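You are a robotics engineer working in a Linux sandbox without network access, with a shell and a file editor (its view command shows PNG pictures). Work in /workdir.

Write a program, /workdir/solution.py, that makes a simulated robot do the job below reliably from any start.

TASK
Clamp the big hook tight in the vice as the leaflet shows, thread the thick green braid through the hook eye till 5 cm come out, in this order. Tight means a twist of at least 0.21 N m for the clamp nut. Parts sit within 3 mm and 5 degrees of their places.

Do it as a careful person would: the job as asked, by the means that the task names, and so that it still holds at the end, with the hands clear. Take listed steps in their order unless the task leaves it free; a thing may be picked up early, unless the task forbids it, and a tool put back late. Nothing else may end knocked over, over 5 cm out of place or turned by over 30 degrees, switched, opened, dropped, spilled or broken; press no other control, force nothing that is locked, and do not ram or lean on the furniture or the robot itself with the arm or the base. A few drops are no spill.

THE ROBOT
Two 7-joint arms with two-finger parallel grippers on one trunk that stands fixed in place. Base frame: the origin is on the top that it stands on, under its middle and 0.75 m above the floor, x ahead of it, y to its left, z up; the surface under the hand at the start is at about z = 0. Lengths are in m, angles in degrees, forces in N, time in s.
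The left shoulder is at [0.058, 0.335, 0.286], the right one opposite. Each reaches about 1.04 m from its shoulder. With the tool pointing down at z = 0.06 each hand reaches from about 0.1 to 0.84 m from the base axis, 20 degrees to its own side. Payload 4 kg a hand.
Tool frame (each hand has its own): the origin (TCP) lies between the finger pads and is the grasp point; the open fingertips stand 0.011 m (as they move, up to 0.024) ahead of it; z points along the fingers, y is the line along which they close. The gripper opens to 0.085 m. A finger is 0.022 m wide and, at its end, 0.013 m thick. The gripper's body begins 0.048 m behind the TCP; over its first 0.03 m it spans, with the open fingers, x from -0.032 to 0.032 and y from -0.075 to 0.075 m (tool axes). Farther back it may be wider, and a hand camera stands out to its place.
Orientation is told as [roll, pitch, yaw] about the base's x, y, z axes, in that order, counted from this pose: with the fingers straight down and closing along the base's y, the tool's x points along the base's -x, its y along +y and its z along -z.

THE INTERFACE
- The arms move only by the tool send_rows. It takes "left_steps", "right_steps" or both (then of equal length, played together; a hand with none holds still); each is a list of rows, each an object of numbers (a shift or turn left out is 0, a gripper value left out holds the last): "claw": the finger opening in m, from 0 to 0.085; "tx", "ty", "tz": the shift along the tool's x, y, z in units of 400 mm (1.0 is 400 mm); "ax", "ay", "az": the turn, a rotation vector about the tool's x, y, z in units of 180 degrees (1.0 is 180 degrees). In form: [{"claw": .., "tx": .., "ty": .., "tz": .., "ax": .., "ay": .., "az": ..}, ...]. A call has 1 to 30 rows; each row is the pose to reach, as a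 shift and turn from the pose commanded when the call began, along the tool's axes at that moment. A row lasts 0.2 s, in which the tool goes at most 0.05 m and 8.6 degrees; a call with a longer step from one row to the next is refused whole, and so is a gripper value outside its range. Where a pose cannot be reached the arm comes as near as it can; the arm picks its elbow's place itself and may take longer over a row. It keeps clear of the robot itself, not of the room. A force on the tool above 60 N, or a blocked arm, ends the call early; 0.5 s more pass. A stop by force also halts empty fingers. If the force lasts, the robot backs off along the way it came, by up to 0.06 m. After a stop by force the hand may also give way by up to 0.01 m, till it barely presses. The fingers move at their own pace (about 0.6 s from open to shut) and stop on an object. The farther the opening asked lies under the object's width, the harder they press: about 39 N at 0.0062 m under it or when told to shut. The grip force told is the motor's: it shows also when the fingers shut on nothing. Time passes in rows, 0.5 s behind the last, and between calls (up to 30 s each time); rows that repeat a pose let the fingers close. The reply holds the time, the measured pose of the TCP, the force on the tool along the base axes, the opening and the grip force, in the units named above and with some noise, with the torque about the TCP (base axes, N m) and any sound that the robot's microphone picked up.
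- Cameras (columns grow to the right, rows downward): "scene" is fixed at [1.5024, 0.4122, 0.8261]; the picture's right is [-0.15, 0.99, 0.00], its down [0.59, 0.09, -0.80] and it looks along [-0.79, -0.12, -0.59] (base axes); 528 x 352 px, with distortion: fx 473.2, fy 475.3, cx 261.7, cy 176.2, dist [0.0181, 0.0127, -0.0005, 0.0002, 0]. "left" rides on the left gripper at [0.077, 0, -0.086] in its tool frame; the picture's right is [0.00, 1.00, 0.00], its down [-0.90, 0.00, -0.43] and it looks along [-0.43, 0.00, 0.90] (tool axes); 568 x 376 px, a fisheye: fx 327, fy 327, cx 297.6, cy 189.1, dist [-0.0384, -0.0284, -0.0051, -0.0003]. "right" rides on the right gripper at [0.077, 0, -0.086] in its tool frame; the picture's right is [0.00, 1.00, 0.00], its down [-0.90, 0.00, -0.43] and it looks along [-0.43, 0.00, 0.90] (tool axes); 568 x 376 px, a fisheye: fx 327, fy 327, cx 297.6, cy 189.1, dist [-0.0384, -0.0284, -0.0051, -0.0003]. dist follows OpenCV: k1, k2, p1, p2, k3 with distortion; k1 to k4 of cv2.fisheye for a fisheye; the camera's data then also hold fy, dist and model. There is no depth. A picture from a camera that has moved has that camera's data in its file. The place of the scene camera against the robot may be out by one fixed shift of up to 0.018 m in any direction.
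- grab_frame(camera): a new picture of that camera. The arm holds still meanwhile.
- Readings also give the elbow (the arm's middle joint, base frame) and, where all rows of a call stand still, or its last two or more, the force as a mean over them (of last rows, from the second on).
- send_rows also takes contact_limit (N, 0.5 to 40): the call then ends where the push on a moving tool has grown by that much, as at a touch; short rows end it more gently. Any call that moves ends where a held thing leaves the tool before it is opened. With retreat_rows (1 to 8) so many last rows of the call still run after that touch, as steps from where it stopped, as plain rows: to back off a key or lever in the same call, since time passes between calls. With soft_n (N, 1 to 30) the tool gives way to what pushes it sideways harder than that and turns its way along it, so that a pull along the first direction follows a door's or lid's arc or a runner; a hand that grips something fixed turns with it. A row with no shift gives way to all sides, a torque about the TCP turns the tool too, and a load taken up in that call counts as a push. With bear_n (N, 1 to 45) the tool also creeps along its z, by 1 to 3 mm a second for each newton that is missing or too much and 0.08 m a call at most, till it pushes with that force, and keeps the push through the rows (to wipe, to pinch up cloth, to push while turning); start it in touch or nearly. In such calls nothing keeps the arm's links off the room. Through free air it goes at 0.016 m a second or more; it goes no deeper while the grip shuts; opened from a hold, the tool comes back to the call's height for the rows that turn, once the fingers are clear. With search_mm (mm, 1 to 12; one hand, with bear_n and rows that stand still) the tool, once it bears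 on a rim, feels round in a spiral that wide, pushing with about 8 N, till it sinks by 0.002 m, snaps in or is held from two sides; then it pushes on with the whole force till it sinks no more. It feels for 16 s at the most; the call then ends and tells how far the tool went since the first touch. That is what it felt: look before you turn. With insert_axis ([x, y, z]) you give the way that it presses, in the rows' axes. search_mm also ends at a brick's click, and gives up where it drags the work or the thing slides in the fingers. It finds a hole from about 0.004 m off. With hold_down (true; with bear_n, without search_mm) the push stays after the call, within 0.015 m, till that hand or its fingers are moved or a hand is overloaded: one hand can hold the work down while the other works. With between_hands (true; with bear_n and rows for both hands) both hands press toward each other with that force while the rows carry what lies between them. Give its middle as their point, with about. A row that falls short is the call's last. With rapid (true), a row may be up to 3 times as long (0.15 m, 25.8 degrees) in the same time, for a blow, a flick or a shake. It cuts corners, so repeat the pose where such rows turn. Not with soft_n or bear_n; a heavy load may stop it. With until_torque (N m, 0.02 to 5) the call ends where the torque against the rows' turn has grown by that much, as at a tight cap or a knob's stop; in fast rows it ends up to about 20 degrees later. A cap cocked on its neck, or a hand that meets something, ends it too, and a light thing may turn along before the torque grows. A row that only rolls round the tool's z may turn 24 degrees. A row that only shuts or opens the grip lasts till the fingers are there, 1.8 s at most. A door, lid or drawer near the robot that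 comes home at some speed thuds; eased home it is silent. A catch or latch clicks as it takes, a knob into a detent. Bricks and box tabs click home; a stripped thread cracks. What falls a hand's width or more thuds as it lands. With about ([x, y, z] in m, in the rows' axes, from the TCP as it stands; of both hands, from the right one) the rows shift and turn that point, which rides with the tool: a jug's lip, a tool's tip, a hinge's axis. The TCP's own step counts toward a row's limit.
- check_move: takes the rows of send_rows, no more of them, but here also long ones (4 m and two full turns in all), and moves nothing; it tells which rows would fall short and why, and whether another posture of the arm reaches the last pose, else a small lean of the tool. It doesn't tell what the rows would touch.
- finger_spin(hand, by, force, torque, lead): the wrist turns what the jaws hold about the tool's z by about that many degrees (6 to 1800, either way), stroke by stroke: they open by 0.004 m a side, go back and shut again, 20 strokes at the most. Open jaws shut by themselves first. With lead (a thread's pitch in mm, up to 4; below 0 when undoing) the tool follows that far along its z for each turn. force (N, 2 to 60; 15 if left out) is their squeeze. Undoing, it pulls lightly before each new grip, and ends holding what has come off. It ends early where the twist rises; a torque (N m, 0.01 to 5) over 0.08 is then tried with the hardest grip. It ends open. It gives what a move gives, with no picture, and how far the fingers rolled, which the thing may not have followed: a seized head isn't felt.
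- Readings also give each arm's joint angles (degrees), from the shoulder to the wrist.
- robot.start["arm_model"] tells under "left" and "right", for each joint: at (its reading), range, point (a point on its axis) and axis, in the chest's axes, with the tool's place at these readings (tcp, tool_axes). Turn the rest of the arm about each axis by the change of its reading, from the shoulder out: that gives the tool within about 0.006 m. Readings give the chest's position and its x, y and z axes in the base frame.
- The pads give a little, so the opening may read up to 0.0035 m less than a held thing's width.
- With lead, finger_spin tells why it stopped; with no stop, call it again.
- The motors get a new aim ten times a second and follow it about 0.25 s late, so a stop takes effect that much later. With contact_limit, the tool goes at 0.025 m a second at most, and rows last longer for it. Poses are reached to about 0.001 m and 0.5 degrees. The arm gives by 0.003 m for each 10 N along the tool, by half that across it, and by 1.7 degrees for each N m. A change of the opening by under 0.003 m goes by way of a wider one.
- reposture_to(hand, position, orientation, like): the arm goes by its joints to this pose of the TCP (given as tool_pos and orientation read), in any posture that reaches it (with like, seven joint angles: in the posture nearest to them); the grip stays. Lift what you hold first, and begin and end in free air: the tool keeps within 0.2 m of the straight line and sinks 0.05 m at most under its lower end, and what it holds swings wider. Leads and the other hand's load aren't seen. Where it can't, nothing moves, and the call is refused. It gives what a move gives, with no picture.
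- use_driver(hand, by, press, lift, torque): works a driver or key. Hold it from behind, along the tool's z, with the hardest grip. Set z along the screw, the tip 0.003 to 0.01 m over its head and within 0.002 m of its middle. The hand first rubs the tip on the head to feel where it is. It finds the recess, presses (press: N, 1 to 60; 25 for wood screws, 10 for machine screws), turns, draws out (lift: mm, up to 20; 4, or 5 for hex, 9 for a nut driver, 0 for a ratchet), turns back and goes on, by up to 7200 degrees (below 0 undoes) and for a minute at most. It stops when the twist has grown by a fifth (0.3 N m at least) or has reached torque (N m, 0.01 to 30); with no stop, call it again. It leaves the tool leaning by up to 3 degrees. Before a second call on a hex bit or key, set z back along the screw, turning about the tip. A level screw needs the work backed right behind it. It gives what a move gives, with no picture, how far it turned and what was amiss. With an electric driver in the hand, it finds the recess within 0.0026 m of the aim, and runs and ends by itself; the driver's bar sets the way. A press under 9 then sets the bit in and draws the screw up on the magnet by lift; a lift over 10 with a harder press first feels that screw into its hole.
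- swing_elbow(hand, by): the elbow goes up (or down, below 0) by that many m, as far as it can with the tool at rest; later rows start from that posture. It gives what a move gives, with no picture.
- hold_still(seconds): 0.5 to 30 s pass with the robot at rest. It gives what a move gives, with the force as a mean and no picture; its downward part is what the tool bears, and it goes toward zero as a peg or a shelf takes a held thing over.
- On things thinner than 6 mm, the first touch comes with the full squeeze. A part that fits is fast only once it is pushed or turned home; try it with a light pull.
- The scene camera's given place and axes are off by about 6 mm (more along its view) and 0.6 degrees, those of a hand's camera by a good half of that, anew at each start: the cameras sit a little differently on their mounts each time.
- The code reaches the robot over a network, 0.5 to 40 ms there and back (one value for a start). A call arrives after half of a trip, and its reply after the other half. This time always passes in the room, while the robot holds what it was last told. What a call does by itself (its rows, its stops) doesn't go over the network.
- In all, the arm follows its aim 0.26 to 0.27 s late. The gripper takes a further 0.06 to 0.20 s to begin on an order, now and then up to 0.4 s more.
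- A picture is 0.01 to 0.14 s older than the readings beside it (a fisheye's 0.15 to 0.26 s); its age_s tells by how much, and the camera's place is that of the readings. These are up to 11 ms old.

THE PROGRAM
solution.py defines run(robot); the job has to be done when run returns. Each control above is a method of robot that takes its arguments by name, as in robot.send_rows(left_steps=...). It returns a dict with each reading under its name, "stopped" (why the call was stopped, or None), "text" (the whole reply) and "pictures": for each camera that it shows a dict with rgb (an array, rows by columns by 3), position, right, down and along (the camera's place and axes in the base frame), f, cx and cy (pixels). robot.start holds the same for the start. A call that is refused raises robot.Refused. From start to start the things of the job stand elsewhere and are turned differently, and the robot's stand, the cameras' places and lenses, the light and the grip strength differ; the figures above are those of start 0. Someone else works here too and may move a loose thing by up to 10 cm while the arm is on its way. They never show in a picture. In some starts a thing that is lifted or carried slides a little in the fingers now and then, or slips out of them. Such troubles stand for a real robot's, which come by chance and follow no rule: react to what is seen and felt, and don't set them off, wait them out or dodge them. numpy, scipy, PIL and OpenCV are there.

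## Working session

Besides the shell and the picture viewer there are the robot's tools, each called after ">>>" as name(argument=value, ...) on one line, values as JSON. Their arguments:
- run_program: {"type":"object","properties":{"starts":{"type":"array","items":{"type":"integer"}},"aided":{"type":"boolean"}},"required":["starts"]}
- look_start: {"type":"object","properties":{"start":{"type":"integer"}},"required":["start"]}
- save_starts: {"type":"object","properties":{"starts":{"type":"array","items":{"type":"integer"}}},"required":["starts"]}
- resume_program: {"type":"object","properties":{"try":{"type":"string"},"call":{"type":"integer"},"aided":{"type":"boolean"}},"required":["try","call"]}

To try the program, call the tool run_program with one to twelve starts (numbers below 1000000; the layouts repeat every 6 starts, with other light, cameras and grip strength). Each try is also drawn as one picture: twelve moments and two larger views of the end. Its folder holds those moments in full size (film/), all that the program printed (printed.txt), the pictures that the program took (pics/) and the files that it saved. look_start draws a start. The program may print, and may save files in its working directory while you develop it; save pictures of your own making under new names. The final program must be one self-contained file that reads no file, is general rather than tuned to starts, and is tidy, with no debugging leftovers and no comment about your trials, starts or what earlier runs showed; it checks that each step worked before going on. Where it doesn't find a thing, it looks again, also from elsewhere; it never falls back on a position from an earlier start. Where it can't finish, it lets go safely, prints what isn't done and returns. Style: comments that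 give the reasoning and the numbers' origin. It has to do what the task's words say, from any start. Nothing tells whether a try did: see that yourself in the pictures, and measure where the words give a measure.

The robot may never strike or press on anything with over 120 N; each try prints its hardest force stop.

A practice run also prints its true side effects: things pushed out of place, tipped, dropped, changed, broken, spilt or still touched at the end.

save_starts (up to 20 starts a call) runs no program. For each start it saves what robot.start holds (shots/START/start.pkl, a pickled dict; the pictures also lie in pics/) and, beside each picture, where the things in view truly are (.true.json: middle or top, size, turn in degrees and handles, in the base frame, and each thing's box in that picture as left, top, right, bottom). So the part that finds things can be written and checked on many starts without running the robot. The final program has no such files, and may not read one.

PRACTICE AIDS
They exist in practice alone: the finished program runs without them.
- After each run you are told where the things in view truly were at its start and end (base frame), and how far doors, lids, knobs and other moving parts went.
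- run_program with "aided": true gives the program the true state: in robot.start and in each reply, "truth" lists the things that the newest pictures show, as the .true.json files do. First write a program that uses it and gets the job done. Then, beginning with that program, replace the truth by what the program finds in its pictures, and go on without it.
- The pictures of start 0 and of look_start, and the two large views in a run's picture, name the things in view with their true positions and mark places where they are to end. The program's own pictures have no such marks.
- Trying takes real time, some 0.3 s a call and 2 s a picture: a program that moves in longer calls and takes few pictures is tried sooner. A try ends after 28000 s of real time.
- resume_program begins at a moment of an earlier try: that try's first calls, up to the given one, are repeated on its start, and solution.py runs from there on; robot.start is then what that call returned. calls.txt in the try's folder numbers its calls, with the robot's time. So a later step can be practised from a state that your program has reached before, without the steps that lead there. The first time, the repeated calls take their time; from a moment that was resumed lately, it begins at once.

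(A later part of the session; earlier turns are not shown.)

>>> run_program(starts=[25,26,33,34], aided=true)

```text
start 25: the program ran to its end; ended at 213 s after 161 calls; force stops 0; side effects: none; picture: runs/027_start25/film.png
truly, at the start (base frame, m): big hook middle [0.67, 0.288, 0.023], turned 44.0 degrees; clamp disc middle [0.752, 0.368, 0.015], turned 44.0 degrees; clamp nut middle [0.803, 0.417, 0.019], turned 44.0 degrees; thick green braid middle [0.637, 0.397, 0.012]; hook eye top [0.715, 0.305, 0.023], turned 44.0 degrees; kitchen scale tare button middle [0.517, 0.423, 0.019], slid to -0.0 (shut 0.0, open 0.002); kitchen scale middle [0.417, 0.445, 0.009], turned 45.0 degrees; vice leaflet middle [0.227, 0.182, 0.133], turned 38.0 degrees; rubber stamp middle [0.431, 0.629, 0.039], turned 135.0 degrees; tying vice middle [0.495, 0.177, 0.053], turned 45.0 degrees; lid middle [0.279, 0.633, 0.059], turned 45.0 degrees; batch card middle [0.601, 0.566, 0.0], turned 49.0 degrees; batch card middle [0.527, 0.647, 0.0], turned 45.0 degrees; rig tub middle [0.279, 0.633, 0.03], turned 45.0 degrees; vice parts board middle [0.685, 0.38, 0.011], turned 44.0 degrees; ink pad middle [0.453, 0.742, 0.008], turned 45.0 degrees
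truly, at the end (base frame, m): big hook middle [0.675, 0.284, 0.023], turned 30.0 degrees; clamp disc middle [0.596, 0.25, 0.014], turned 39.0 degrees; clamp nut middle [0.706, 0.301, 0.019], turned 15.0 degrees; thick green braid middle [0.637, 0.397, 0.012]; hook eye top [0.724, 0.289, 0.023], turned 30.0 degrees; tying vice middle [0.495, 0.177, 0.053], turned 45.0 degrees; vice parts board middle [0.684, 0.38, 0.011], turned 44.0 degrees; kitchen scale tare button middle [0.517, 0.423, 0.019], slid to -0.0 (shut 0.0, open 0.002); kitchen scale middle [0.417, 0.445, 0.009], turned 45.0 degrees; batch card middle [0.601, 0.566, 0.0], turned 49.0 degrees; vice leaflet middle [0.227, 0.182, 0.133], turned 38.0 degrees; batch card middle [0.527, 0.647, 0.0], turned 45.0 degrees; rubber stamp middle [0.431, 0.629, 0.039], turned 135.0 degrees
truly, parts that move: kitchen scale tare button slides from 0 (shut) to 2 (open) mm: -0 at the start, -0 to -0 on the way, -0 at the end
clamp nut ([423, -47, 19], 'tilt', 0, 'yaw', 44.0) picked
 drop [279. -29. 112.] clamp nut ([271, -61, 25], 'tilt', 148, 'yaw', 19.0) NOT PICKED
clamp nut ([271, -61, 25], 'tilt', 148, 'yaw', 19.0) NOT PICKED
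big hook ([238, -53, 23], 'tilt', 0, 'yaw', 30.0) NOT PICKED
big hook ([238, -53, 23], 'tilt', 0, 'yaw', 30.0) NOT PICKED
big hook ([238, -53, 23], 'tilt', 0, 'yaw', 30.0) NOT PICKED
clamp disc ([352, -46, 15], 'tilt', 0, 'yaw', 44.0) picked
 drop [161. -21. 135.] clamp disc ([158, -19, 14], 'tilt', 21, 'yaw', 39.0) NOT PICKED
clamp disc ([158, -19, 14], 'tilt', 21, 'yaw', 39.0) NOT PICKED

start 26: the program ran to its end; ended at 310 s after 218 calls; force stops 0; side effects: none; picture: runs/027_start26/film.png
truly, at the start (base frame, m): big hook middle [0.674, 0.281, 0.023], turned 45.0 degrees; clamp disc middle [0.755, 0.362, 0.015], turned 45.0 degrees; clamp nut middle [0.805, 0.412, 0.019], turned 45.0 degrees; thick green braid middle [0.64, 0.39, 0.012]; hook eye top [0.719, 0.299, 0.023], turned 45.0 degrees; vice leaflet middle [0.241, 0.162, 0.133], turned 46.0 degrees; kitchen scale middle [0.417, 0.445, 0.009], turned 45.0 degrees; kitchen scale tare button middle [0.517, 0.423, 0.019], slid to -0.0 (shut 0.0, open 0.002); tying vice middle [0.495, 0.177, 0.053], turned 45.0 degrees; rubber stamp middle [0.431, 0.629, 0.039], turned 135.0 degrees; lid middle [0.279, 0.633, 0.059], turned 45.0 degrees; batch card middle [0.601, 0.566, 0.0], turned 49.0 degrees; batch card middle [0.527, 0.647, 0.0], turned 45.0 degrees; rig tub middle [0.279, 0.633, 0.03], turned 45.0 degrees; ink pad middle [0.453, 0.742, 0.008], turned 45.0 degrees; vice parts board middle [0.688, 0.373, 0.011], turned 45.0 degrees
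truly, at the end (base frame, m): big hook middle [0.689, 0.253, 0.016], turned 15.0 degrees; clamp disc middle [0.676, 0.258, 0.023], turned 72.0 degrees; clamp nut middle [0.638, 0.291, 0.022], turned 59.0 degrees; thick green braid middle [0.639, 0.39, 0.012]; hook eye top [0.737, 0.247, 0.008], turned 15.0 degrees; vice parts board middle [0.688, 0.373, 0.011], turned 45.0 degrees; tying vice middle [0.495, 0.177, 0.053], turned 45.0 degrees; kitchen scale tare button middle [0.517, 0.423, 0.019], slid to -0.0 (shut 0.0, open 0.002); kitchen scale middle [0.417, 0.445, 0.009], turned 45.0 degrees; batch card middle [0.601, 0.566, 0.0], turned 49.0 degrees; batch card middle [0.527, 0.647, 0.0], turned 45.0 degrees; vice leaflet middle [0.241, 0.162, 0.133], turned 46.0 degrees
truly, parts that move: kitchen scale tare button slides from 0 (shut) to 2 (open) mm: -0 at the start, -0 to -0 on the way, -0 at the end
clamp nut ([421, -52, 19], 'tilt', 0, 'yaw', 45.0) picked
 drop [232. -25. 126.] clamp nut ([218, -22, 19], 'tilt', 0, 'yaw', 44.0) NOT PICKED
clamp nut ([218, -22, 19], 'tilt', 0, 'yaw', 44.0) NOT PICKED
big hook ([238, -59, 23], 'tilt', 0, 'yaw', 49.0) picked
 drop [251. -70.  94.] big hook ([225, -57, 23], 'tilt', 0, 'yaw', 40.0) picked
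 drop [240. -74.  99.] big hook ([223, -85, 16], 'tilt', 17, 'yaw', 10.0) the big hook is not to be found
clamp disc ([350, -52, 15], 'tilt', 0, 'yaw', 45.0) picked
 drop [223. -35. 115.] clamp disc ([221, -70, 23], 'tilt', 20, 'yaw', 72.0) NOT PICKED
clamp disc ([221, -70, 23], 'tilt', 20, 'yaw', 72.0) NOT PICKED

start 33: the program ran to its end; ended at 326 s after 238 calls; force stops 0; side effects: none; picture: runs/027_start33/film.png
truly, at the start (base frame, m): big hook middle [0.659, 0.254, 0.023], turned 44.0 degrees; clamp disc middle [0.742, 0.334, 0.015], turned 44.0 degrees; clamp nut middle [0.792, 0.383, 0.019], turned 44.0 degrees; thick green braid middle [0.627, 0.364, 0.012]; hook eye top [0.704, 0.272, 0.023], turned 44.0 degrees; rubber stamp middle [0.431, 0.629, 0.039], turned 135.0 degrees; batch card middle [0.527, 0.647, 0.0], turned 45.0 degrees; lid middle [0.279, 0.633, 0.059], turned 45.0 degrees; batch card middle [0.601, 0.566, 0.0], turned 49.0 degrees; vice leaflet middle [0.222, 0.18, 0.133], turned 40.0 degrees; ink pad middle [0.453, 0.742, 0.008], turned 45.0 degrees; kitchen scale tare button middle [0.517, 0.424, 0.019], slid to -0.0 (shut 0.0, open 0.002); kitchen scale middle [0.417, 0.445, 0.009], turned 45.0 degrees; tying vice middle [0.495, 0.177, 0.053], turned 45.0 degrees; ink pad lid middle [0.4, 0.795, 0.016], turned to 180.0 degrees (shut 0.0, open 180.0); vice parts board middle [0.675, 0.346, 0.011], turned 44.0 degrees
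truly, at the end (base frame, m): big hook middle [0.573, 0.25, 0.017], turned 59.0 degrees; clamp disc middle [0.703, 0.267, 0.015], turned 35.0 degrees; clamp nut middle [0.767, 0.366, 0.025], turned -113.0 degrees; thick green braid middle [0.627, 0.364, 0.012]; hook eye top [0.612, 0.279, 0.017], turned 59.0 degrees; vice parts board middle [0.675, 0.346, 0.011], turned 44.0 degrees; kitchen scale tare button middle [0.517, 0.424, 0.019], slid to -0.0 (shut 0.0, open 0.002); tying vice middle [0.495, 0.177, 0.053], turned 45.0 degrees; batch card middle [0.601, 0.566, 0.0], turned 49.0 degrees; kitchen scale middle [0.417, 0.445, 0.009], turned 45.0 degrees; batch card middle [0.527, 0.647, 0.0], turned 45.0 degrees
truly, parts that move: kitchen scale tare button slides from 0 (shut) to 2 (open) mm: -0 at the start, -0 to -0 on the way, -0 at the end; ink pad lid turns from 0 (shut) to 180 (open) degrees: 180 at the start, 180 to 180 on the way, 180 at the end
clamp nut ([391, -64, 19], 'tilt', 0, 'yaw', 44.0) picked
 drop [228. -35. 121.] clamp nut ([358, -56, 25], 'tilt', 90, 'yaw', -130.0) NOT PICKED
clamp nut ([358, -56, 25], 'tilt', 90, 'yaw', -130.0) the clamp nut is not to be found
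big hook ([206, -62, 23], 'tilt', 0, 'yaw', 44.0) picked
 drop [193. -66. 135.] big hook ([143, -12, 19], 'tilt', 16, 'yaw', 98.0) picked
 drop [177.   1. 137.] big hook ([142, -4, 17], 'tilt', 1, 'yaw', 59.0) NOT PICKED
clamp disc ([321, -64, 15], 'tilt', 0, 'yaw', 44.0) picked
 drop [240. -47. 104.] clamp disc ([240, -47, 22], 'tilt', 17, 'yaw', 44.0) NOT PICKED
clamp disc ([259, -71, 15], 'tilt', 0, 'yaw', 36.0) NOT PICKED

start 34: the program ran to its end; ended at 305 s after 204 calls; force stops 0; side effects: none; picture: runs/027_start34/film.png
truly, at the start (base frame, m): big hook middle [0.657, 0.269, 0.023], turned 41.0 degrees; clamp disc middle [0.745, 0.344, 0.015], turned 41.0 degrees; clamp nut middle [0.798, 0.39, 0.019], turned 41.0 degrees; thick green braid middle [0.632, 0.38, 0.012]; hook eye top [0.704, 0.284, 0.023], turned 41.0 degrees; kitchen scale tare button middle [0.517, 0.423, 0.019], slid to -0.0 (shut 0.0, open 0.002); kitchen scale middle [0.417, 0.445, 0.009], turned 45.0 degrees; rubber stamp middle [0.431, 0.629, 0.039], turned 135.0 degrees; vice leaflet middle [0.246, 0.169, 0.133], turned 48.0 degrees; lid middle [0.279, 0.633, 0.059], turned 45.0 degrees; batch card middle [0.601, 0.566, 0.0], turned 49.0 degrees; batch card middle [0.527, 0.647, 0.0], turned 45.0 degrees; rig tub middle [0.279, 0.633, 0.03], turned 45.0 degrees; tying vice middle [0.495, 0.177, 0.053], turned 45.0 degrees; ink pad middle [0.453, 0.742, 0.008], turned 45.0 degrees; vice parts board middle [0.678, 0.36, 0.011], turned 41.0 degrees
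truly, at the end (base frame, m): big hook middle [0.58, 0.143, 0.005], turned -106.0 degrees; clamp disc middle [0.578, 0.258, 0.015], turned -87.0 degrees; clamp nut middle [0.668, 0.335, 0.019], turned 46.0 degrees; thick green braid middle [0.631, 0.38, 0.012]; hook eye top [0.586, 0.095, 0.008], turned -106.0 degrees; tying vice middle [0.495, 0.177, 0.053], turned 45.0 degrees; vice parts board middle [0.678, 0.36, 0.011], turned 41.0 degrees; kitchen scale tare button middle [0.517, 0.423, 0.019], slid to -0.0 (shut 0.0, open 0.002); kitchen scale middle [0.417, 0.445, 0.009], turned 45.0 degrees; batch card middle [0.601, 0.566, 0.0], turned 49.0 degrees; vice leaflet middle [0.246, 0.169, 0.133], turned 48.0 degrees; batch card middle [0.527, 0.647, 0.0], turned 45.0 degrees; rubber stamp middle [0.431, 0.629, 0.039], turned 135.0 degrees
truly, parts that move: kitchen scale tare button slides from 0 (shut) to 2 (open) mm: -0 at the start, -0 to -0 on the way, -0 at the end; ink pad lid turns from 0 (shut) to 180 (open) degrees: 180 at the start, 180 to 180 on the way, 180 at the end
clamp nut ([400, -62, 19], 'tilt', 0, 'yaw', 41.0) picked
 drop [256. -37. 115.] clamp nut ([258, -40, 19], 'tilt', 0, 'yaw', 46.0) NOT PICKED
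clamp nut ([269, -12, 19], 'tilt', 0, 'yaw', 46.0) picked
big hook ([215, -49, 23], 'tilt', 0, 'yaw', 41.0) picked
 drop [209. -60. 121.] big hook ([85, -49, 11], 'tilt', 159, 'yaw', -129.0) the big hook is not to be found
clamp disc ([330, -58, 15], 'tilt', 0, 'yaw', 41.0) picked
 drop [179. -32. 128.] clamp disc ([178, -31, 27], 'tilt', 0, 'yaw', 34.0) picked
 drop [115. -20. 143.] clamp disc ([151, 0, 15], 'tilt', 180, 'yaw', -87.0) picked
```

```bash
cd /workdir; for s in 25 26 33 34; do echo == $s; grep -E "pic|FIT|lower_onto|INJECT" runs/027_start$s/log.txt | awk '/ pic /{p=$2; next} {print p, $0}' | cut -c1-150 | sed 's/FIT fit_lying//; s/moved \[[^]]*\]//' | awk '!/STEP pick/' | uniq | head -42; done | grep -vE "share 0\.[0-3]" | cut -c1-135 | head -110
```

```text
== 25
02l_survey   clamp nut share 1.00 at [422.79 -47.64   7.85]  tilt 0.0 yaw 0.0 err [ 0.26 -0.37 -1.65] true tilt 
02l_survey   #12 pick l send_r 25.4 [438.3  -21.35 142.4 ] [   0.1    9.1 -173.6] F [0.3 1.3 1.9] T [ 0.03 -0.01  0.02] w 0.0544 0.3 q7
02l_survey   #13 pick l send_r 26.5 [437.09 -20.43  82.4 ] [   0.1    8.9 -173.6] F [-1.3 -0.4 -1. ] T [ 0.02  0.   -0.01] w 0.0544 0.0
03l_pick   #16 pick l send_r 28.4 [420.32 -44.65  80.6 ] [  -0.5    9.1 -174. ] F [0.2 0.7 0. ] T [-0.06  0.   -0.03] w 0.0544 0.1 q7 4
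04l_pick   clamp nut share 0.98 at [422.42 -47.07   8.4 ]  tilt 0.0 yaw 0.0 err [-0.4  -0.23 -1.1 ] true tilt 0
04l_pick   #19 pick l send_r 31.4 [420.74 -45.21  60.2 ] [   0.1    8.8 -173.5] F [-1.   0.3  0.6] T [0.   0.01 0.01] w 0.0544 0.0 q7 4
04l_pick   #20 pick l send_r 32.3 [420.11 -44.58  60.8 ] [   0.1    8.8 -173.4] F [-0.2  0.4 -0.2] T [-0.04 -0.03  0.03] w 0.0544 0.1 q
04l_pick   #21 pick l send_r 33.0 [419.97 -45.43  61.9 ] [   0.3    9.3 -173.9] F [-0.6 -0.4  0. ] T [ 0.02 -0.01 -0.01] w 0.0544 0.1 q
04l_pick   #22 pick l send_r 33.8 [419.12 -45.15  60.9 ] [  -0.2    8.9 -173.9] F [-1.   0.8 -0.8] T [0.   0.   0.01] w 0.0544 0.2 q7 5
04l_pick   #23 pick l send_r 35.4 [419.26 -44.86  36.5 ] [   0.     9.3 -173.5] F [ 0.6 -0.3 -0.9] T [-0.02 -0.01  0.02] w 0.0544 0.1 q
04l_pick STEP lower_onto  -> True #23
04l_pick   #24 pick l send_r 36.3 [419.82 -44.44  37.  ] [   0.     9.4 -173.5] F [-0.5 -0.6  0.3] T [-0.02  0.02  0.01] w 0.0308 42.8 
04l_pick STEP INJECT [278.93 -29.2  112.2 ]
06l_survey   clamp nut share 0.58 at [269.65 -61.78   9.72]  tilt 0.0 yaw 0.0 err [-0.29 -1.44 -5.78] true tilt 
06l_survey   #37 pick l send_r 58.6 [293.82 -45.43 112.5 ] [  0.2  -0.2 176.3] F [-0.4  0.   1.3] T [-0.02  0.02  0.02] w 0.0541 0.1 q7
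06l_survey   #38 pick l send_r 59.5 [294.88 -44.08  82.2 ] [  0.2  -0.2 176.3] F [-0.3  0.  -0.5] T [-0.01 -0.02 -0.02] w 0.0541 0.2 q7
07l_pick   #41 pick l send_r 61.4 [269.88 -60.82  79.6 ] [ -0.4   0.  176.8] F [-0.4 -0.3  0.3] T [-0.07 -0.05 -0.02] w 0.0541 0.1 q7 5
08l_pick   clamp nut share 0.45 at [268.75 -61.95   6.05]  tilt 0.0 yaw 0.0 err [-0.8  -2.19 -9.45] true tilt 14
10l_survey   clamp nut share 0.67 at [270.14 -62.09   8.4 ]  tilt 0.0 yaw 0.0 err [ 0.28 -1.31 -7.1 ] true tilt 
10l_survey   #51 pick l send_r 77.2 [289.71 -42.61 109.7 ] [  0.1  -0.2 176.7] F [ 0.4 -0.4 -0.4] T [ 0.   -0.01 -0.02] w 0.0541 0.1 q7
10l_survey   #52 pick l send_r 78.0 [290.42 -43.03  79.9 ] [  0.1  -0.2 176.6] F [ 0.   0.5 -0.2] T [ 0.01 -0.01  0.01] w 0.0541 0.0 q7
11l_pick   #55 pick l send_r 80.1 [270.24 -62.31  79.3 ] [  0.1  -0.1 176.7] F [ 0.1  0.  -0.4] T [ 0.01  0.02 -0.01] w 0.0541 0.1 q7 6
12l_pick   clamp nut share 0.45 at [268.81 -62.17   6.45]  tilt 0.0 yaw 0.0 err [-0.6  -2.31 -9.05] true tilt 14
14l_survey   big hook share 0.74 at [208.4  -43.98  23.  ]  tilt 0.0 yaw 29.3 err [0.97 0.67 0.  ] true tilt 0
14l_survey   #65 pick l send_r 95.5 [ 256.91 -108.72   84.9 ] [ 0.3  0.  29.3] F [-0.1  0.5  0.5] T [-0.01  0.07  0.01] w 0.0246 0.1 q7
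15l_pick   #68 pick l send_r 97.5 [262.78 -79.72  84.2 ] [-0.1 -0.3 29.2] F [ 0.5 -0.3  0. ] T [-0.01 -0.01  0.  ] w 0.0246 0.1 q7 139.
16l_pick   big hook share 0.68 at [208.93 -43.43  23.  ]  tilt 0.0 yaw 29.5 err [0.96 1.44 0.  ] true tilt 0
16l_pick   #71 pick l send_r 100.6 [262.85 -78.09  63.4 ] [ 0.  -0.1 29.7] F [ 0.9  0.6 -0.7] T [ 0.01 -0.02 -0.02] w 0.0246 0.1 q7 138
16l_pick   #72 pick l send_r 101.4 [263.42 -79.08  64.3 ] [-0.1 -0.2 29.7] F [-0.3 -0.1  0.5] T [-0.01 -0.01 -0.02] w 0.0246 0.1 q7 138
16l_pick   #73 pick l send_r 102.1 [264.4  -78.23  64.1 ] [ 0.3  0.1 29.7] F [ 0.   0.6 -0.3] T [ 0.01 -0.01  0.01] w 0.0246 0.1 q7 138
16l_pick   #74 pick l send_r 102.8 [263.77 -78.58  64.2 ] [-0.1  0.5 29.2] F [ 0.8 -0.2 -0.1] T [ 0.   -0.03 -0.02] w 0.0246 0.1 q7 139
16l_pick   #75 pick l send_r 104.5 [263.06 -78.02  51.8 ] [ 0.  -0.2 29.2] F [-0.6 -1.  -0.1] T [ 0.04 -0.01  0.02] w 0.0246 0.1 q7 138
16l_pick STEP lower_onto  -> False #75
16l_pick   #76 pick l send_r 105.6 [262.07 -78.73  97.  ] [-0.1 -0.2 29.2] F [ 0.4 -0.2 -0.3] T [-0.01  0.02 -0.03] w 0.0246 0.1 q7 138
18l_survey   big hook share 0.82 at [208.52 -44.14  23.  ]  tilt 0.0 yaw 29.2 err [1.16 0.64 0.  ] true tilt 0
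18l_survey   #83 pick l send_r 115.9 [ 254.85 -107.24   83.5 ] [ 0.   0.1 29.2] F [-0.2  0.5  0.7] T [ 0.01  0.   -0.03] w 0.0249 0.1 q
19l_pick   #86 pick l send_r 117.9 [264.9  -79.57  83.7 ] [ 0.1  0.  29.2] F [-0.4  0.8  0. ] T [-0.05  0.05  0.02] w 0.0249 0.0 q7 138
20l_pick   big hook share 0.61 at [208.93 -43.33  23.  ]  tilt 0.0 yaw 29.5 err [0.88 1.51 0.  ] true tilt 0
20l_pick   #89 pick l send_r 121.1 [263.42 -79.5   64.4 ] [ 0.   0.3 29.6] F [0.2 0.4 0.2] T [ 0.02  0.02 -0.02] w 0.0249 0.0 q7 138.0 
20l_pick   #90 pick l send_r 121.8 [264.12 -78.8   64.3 ] [ 0.  -0.4 29.6] F [ 0.1 -0.7 -0.4] T [ 0.02 -0.01  0.01] w 0.0249 0.1 q7 137
20l_pick   #91 pick l send_r 122.5 [263.41 -77.95  63.4 ] [-0.1  0.3 29.6] F [-0.4  0.9  0.1] T [-0.02  0.01  0.  ] w 0.0249 0.0 q7 138
20l_pick   #92 pick l send_r 123.3 [262.78 -78.16  64.4 ] [ 0.  -0.4 29.6] F [ 0.3  0.1 -0.1] T [ 0.04  0.01 -0.01] w 0.0249 0.0 q7 137
== 26
02l_survey   clamp nut share 1.00 at [420.15 -52.23   8.56]  tilt 0.0 yaw 0.0 err [-0.23 -0.79 -0.94] true tilt 
02l_survey   #12 pick l send_r 25.4 [435.16 -27.69 143.8 ] [   0.    9. -174.] F [ 1.9 -0.6 -0.2] T [-0.04 -0.05  0.01] w 0.0544 0.1 q7
02l_survey   #13 pick l send_r 26.3 [435.23 -27.62  83.9 ] [  -0.1    9.1 -174.1] F [-0.3  0.2  0.1] T [-0.03  0.    0.  ] w 0.0544 0.0
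03l_pick   #16 pick l send_r 29.0 [416.34 -49.02  82.2 ] [   0.1    9.1 -174.2] F [-0.2  0.1  0.5] T [-0.01  0.    0.02] w 0.0544 0.0 q
04l_pick   clamp nut share 0.97 at [420.46 -52.01   8.25]  tilt 0.0 yaw 0.0 err [-0.17 -0.41 -1.25] true tilt 0
04l_pick   #19 pick l send_r 32.6 [420.09 -50.92  61.7 ] [   0.1    9.1 -174.2] F [ 0.9  0.1 -0.2] T [ 0.01  0.01 -0.03] w 0.0544 0.1 q
04l_pick   #20 pick l send_r 33.4 [417.47 -50.43  61.9 ] [   0.1    9.1 -174.2] F [ 0.  -0.3  0.2] T [ 0.03 -0.04  0.02] w 0.0544 0.1 q
04l_pick   #21 pick l send_r 34.1 [418.18 -49.3   60.8 ] [   0.     8.6 -174.2] F [-0.1 -0.8  0.1] T [-0.01 -0.01 -0.01] w 0.0544 0.0 q
04l_pick   #22 pick l send_r 34.9 [417.19 -50.01  60.9 ] [  -0.4    9.1 -174.3] F [ 0.2 -0.3  0.5] T [ 0.   -0.01 -0.01] w 0.0544 0.0 q
04l_pick   #23 pick l send_r 36.4 [417.61 -49.73  36.4 ] [   0.1    9.2 -173.7] F [ 0.5  0.2 -0.2] T [-0.01  0.02 -0.02] w 0.0544 0.0 q
04l_pick STEP lower_onto  -> True #23
04l_pick   #24 pick l send_r 38.1 [418.25 -50.08  37.5 ] [   0.1    9.3 -173.7] F [ 0.2 -0.8  1.4] T [-0.01 -0.01  0.01] w 0.0311 40.5 
04l_pick STEP INJECT [231.86 -25.29 126.1 ]
06l_survey   clamp nut share 0.72 at [218.   -22.34   7.69]  tilt 0.0 yaw 0.0 err [ 0.4  -0.19 -1.81] true tilt 
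06l_survey   #37 pick l send_r 61.8 [239.94  -2.99 109.6 ] [  0.2  -0.1 175.5] F [-0.2 -0.7  1.4] T [0.01 0.03 0.  ] w 0.0544 0.1 q7 7.
06l_survey   #38 pick l send_r 62.6 [238.81  -2.01  80.  ] [  0.2  -0.2 175.5] F [-0.1 -0.4  1. ] T [0.   0.02 0.01] w 0.0544 0.1 q7 8.
07l_pick   #41 pick l send_r 64.5 [219.27 -21.78  78.1 ] [  0.1  -0.1 175.6] F [ 0.3 -0.2  0. ] T [-0.07 -0.02 -0.01] w 0.0544 0.1 q7 5
08l_pick   clamp nut share 0.88 at [218.15 -22.04   8.63]  tilt 0.0 yaw 0.0 err [ 0.29  0.12 -0.87] true tilt 0
08l_pick   #44 pick l send_r 67.2 [217.22 -22.14  59.9 ] [ -0.3   0.2 175.5] F [-0.3  0.6  0.4] T [ 0.04  0.   -0.01] w 0.0544 0.0 q7 4
08l_pick   #45 pick l send_r 68.0 [218.92 -22.28  60.7 ] [  0.3  -0.2 175.5] F [ 0.2 -0.6  0.2] T [-0.02  0.03 -0.01] w 0.0544 0.0 q7 5
08l_pick   #46 pick l send_r 68.7 [218.   -21.64  60.  ] [ -0.3   0.3 175.5] F [ 0.1  0.5 -0.5] T [-0.01 -0.02 -0.01] w 0.0544 0.2 q7 4
08l_pick   #47 pick l send_r 69.5 [218.5  -23.13  60.8 ] [  0.3  -0.2 175.5] F [-0.4 -0.4 -0.3] T [0.   0.03 0.02] w 0.0544 0.0 q7 5.3 
08l_pick   #48 pick l send_r 71.2 [217.93 -22.56  45.2 ] [  0.4  -0.2 175.4] F [0.1 0.2 0.9] T [-0.04 -0.02  0.02] w 0.0544 0.4 q7 5.5 
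08l_pick STEP lower_onto  -> False #48
08l_pick   #49 pick l send_r 72.5 [216.09 -22.99  89.8 ] [ -0.2   0.3 175.4] F [-0.6 -0.3  0.5] T [0.   0.01 0.  ] w 0.0544 0.0 q7 4.6 
10l_survey   clamp nut share 0.79 at [218.35 -22.27   7.52]  tilt 0.0 yaw 0.0 err [ 0.59  0.11 -1.98] true tilt 
10l_survey   #57 pick l send_r 86.5 [239.37  -0.02 110.6 ] [  0.   -0.1 175.1] F [-0.1  0.1  0.1] T [-0.02  0.    0.  ] w 0.0546 0.1 q7
10l_survey   #58 pick l send_r 87.3 [240.15  -1.22  81.  ] [  0.1  -0.1 175.1] F [0.8 0.  0.1] T [ 0.01 -0.01 -0.04] w 0.0546 0.0 q7 8.
11l_pick   #61 pick l send_r 89.1 [219.91 -21.85  79.5 ] [ -0.1   0.  175.6] F [ 0.2 -0.4  0.8] T [0.03 0.01 0.01] w 0.0546 0.0 q7 5.4 
12l_pick   clamp nut share 0.91 at [218.23 -22.24   8.66]  tilt 0.0 yaw 0.0 err [ 0.49  0.04 -0.84] true tilt 0
12l_pick   #64 pick l send_r 91.8 [218.63 -21.57  59.3 ] [  0.1  -0.1 175.6] F [ 0.8  0.6 -0.5] T [0.01 0.03 0.01] w 0.0546 0.1 q7 5.6 
12l_pick   #65 pick l send_r 92.6 [218.   -22.77  59.5 ] [  0.    0.  175.6] F [-0.8  0.2 -0.1] T [0.   0.02 0.01] w 0.0546 0.1 q7 5.5 
12l_pick   #66 pick l send_r 93.3 [218.56 -22.07  60.5 ] [  0.    0.  175.6] F [ 1.  -0.2 -0.2] T [ 0.04  0.   -0.03] w 0.0546 0.2 q7 5
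12l_pick   #67 pick l send_r 94.1 [218.42 -22.21  60.5 ] [  0.    0.  175.6] F [ 0.8  0.2 -0.3] T [-0.01 -0.02 -0.03] w 0.0546 0.2 q7 5
12l_pick   #68 pick l send_r 95.8 [218.35 -23.13  45.4 ] [  0.1  -0.1 175.5] F [-1.  -0.5  0.7] T [-0.05  0.02  0.01] w 0.0546 0.1 q7 5
12l_pick STEP lower_onto  -> False #68
12l_pick   #69 pick l send_r 97.0 [216.8  -22.71  90.3 ] [  0.    0.  175.5] F [ 0.6  0.4 -0.6] T [-0.03  0.02  0.04] w 0.0546 0.1 q7 5
14l_survey   big hook share 0.77 at [206.78 -61.43  23.  ]  tilt 0.0 yaw 48.9 err [1.58 0.23 0.  ] true tilt 0
14l_survey   #77 pick l send_r 110.2 [ 273.5  -107.49   82.9 ] [ 0.2 -0.1 49. ] F [ 1.   0.1 -0.1] T [0.   0.01 0.01] w 0.0248 0.1 q7 1
15l_pick   #80 pick l send_r 112.2 [270.24 -75.47  83.7 ] [-0.1  0.2 48.9] F [-0.5 -0.2  0.7] T [-0.02 -0.03 -0.03] w 0.0248 0.1 q7 118
16l_pick   big hook share 0.62 at [207.13 -60.1   23.  ]  tilt 0.0 yaw 48.8 err [0.89 1.43 0.  ] true tilt 0
16l_pick   #83 pick l send_r 115.4 [270.66 -75.33  65.2 ] [ 0.   0.2 48.9] F [0.2 0.4 0.6] T [ 0.02  0.01 -0.04] w 0.0248 0.0 q7 118.6 
== 33
02l_survey   clamp nut share 1.00 at [389.77 -64.72   9.55]  tilt 0.0 yaw 0.0 err [-0.47 -1.05  0.05] true tilt 
02l_survey   #12 pick l send_r 25.1 [407.31 -40.19 141.2 ] [   0.     9.  -176.5] F [-0.5 -0.2  0. ] T [-0.01 -0.02  0.  ] w 0.0543 0.0
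02l_survey   #13 pick l send_r 26.1 [407.24 -40.41  83.5 ] [  -0.1    9.  -176.5] F [-0.1 -0.9  0.1] T [-0.01  0.    0.05] w 0.0543 0.2
03l_pick   #16 pick l send_r 28.2 [386.6  -63.33  83.2 ] [  -0.1    9.  -176.5] F [-0.1 -0.6  0.2] T [-0.01  0.01  0.  ] w 0.0543 0.0 q
04l_pick   clamp nut share 0.98 at [391.39 -64.49   9.03]  tilt 0.0 yaw 0.0 err [ 0.51  0.26 -0.47] true tilt 0
04l_pick   #19 pick l send_r 31.1 [389.15 -60.78  61.5 ] [   0.    9. -176.] F [-0.2 -0.3 -1. ] T [0.01 0.01 0.02] w 0.0543 0.0 q7 -0.6
04l_pick   #20 pick l send_r 31.9 [388.01 -61.49  62.4 ] [   0.     9.  -176.6] F [0.  0.2 0.1] T [-0.02 -0.01 -0.02] w 0.0543 0.0 q7 -
04l_pick   #21 pick l send_r 32.7 [388.58 -62.48  62.5 ] [   0.     9.  -176.1] F [ 0.7 -0.1  0.8] T [-0.02  0.01  0.04] w 0.0543 0.0 q
04l_pick   #22 pick l send_r 33.5 [388.58 -62.34  62.3 ] [   0.    9. -176.] F [ 0.  -0.1 -0.3] T [-0.04  0.    0.02] w 0.0543 0.1 q7 -
04l_pick   #23 pick l send_r 35.3 [388.09 -61.56  36.6 ] [   0.     9.  -176.5] F [ 0.3  1.4 -0.6] T [ 0.   -0.01  0.01] w 0.0543 0.0 q
04l_pick STEP lower_onto  -> True #23
04l_pick   #24 pick l send_r 37.0 [388.16 -61.63  36.8 ] [   0.     9.  -176.6] F [-0.2  0.  -0.5] T [0.01 0.03 0.02] w 0.0307 20.6 q7 
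04l_pick STEP INJECT [227.91 -34.57 120.9 ]
12l_survey   clamp nut share 0.51 at [362.32 -55.42   8.38]  tilt 0.0 yaw 0.0 err [ 2.53  3.13 -7.12] true tilt 
12l_survey   #56 pick l send_r 81.4 [381.7  -32.85  81.6 ] [   0.     2.9 -177.2] F [ 1.  -0.9  1.2] T [-0.02  0.02  0.01] w 0.0539 0.0
13l_pick   #59 pick l send_r 83.3 [361.21 -53.8   79.4 ] [  -0.1    2.9 -177.5] F [0.3 1.  0.1] T [-0.03  0.03  0.  ] w 0.0539 0.1 q7 -
22l_survey   clamp nut share 0.48 at [361.97 -54.81   8.58]  tilt 0.0 yaw 0.0 err [ 1.85  3.32 -6.92] true tilt 
28l_survey   big hook share 0.76 at [173.79 -61.03  23.  ]  tilt 0.0 yaw 43.5 err [0.69 0.01 0.  ] true tilt 0
28l_survey   #106 pick l send_r 143.4 [ 236.58 -111.36   84.  ] [ 0.  -0.1 44. ] F [ 0.5 -0.4  0.9] T [0.02 0.   0.  ] w 0.0247 0.1 q7 
29l_pick   #109 pick l send_r 145.3 [234.23 -82.01  84.1 ] [-0.2 -0.1 43.4] F [ 0.3  0.7 -0.2] T [ 0.   -0.05 -0.03] w 0.0247 0.0 q7 11
30l_pick   big hook share 0.71 at [174.44 -59.98  23.  ]  tilt 0.0 yaw 43.7 err [0.41 1.22 0.  ] true tilt 0
30l_pick   #112 pick l send_r 148.8 [236.78 -80.31  64.8 ] [ 0.4  0.2 43.5] F [-0.3  0.1 -0.2] T [ 0.01 -0.01  0.01] w 0.0247 0.1 q7 11
30l_pick   #113 pick l send_r 149.6 [236.56 -80.95  63.5 ] [-0.1 -0.1 43.5] F [ 0.1 -0.4 -0.4] T [0. 0. 0.] w 0.0247 0.0 q7 117.8  
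```

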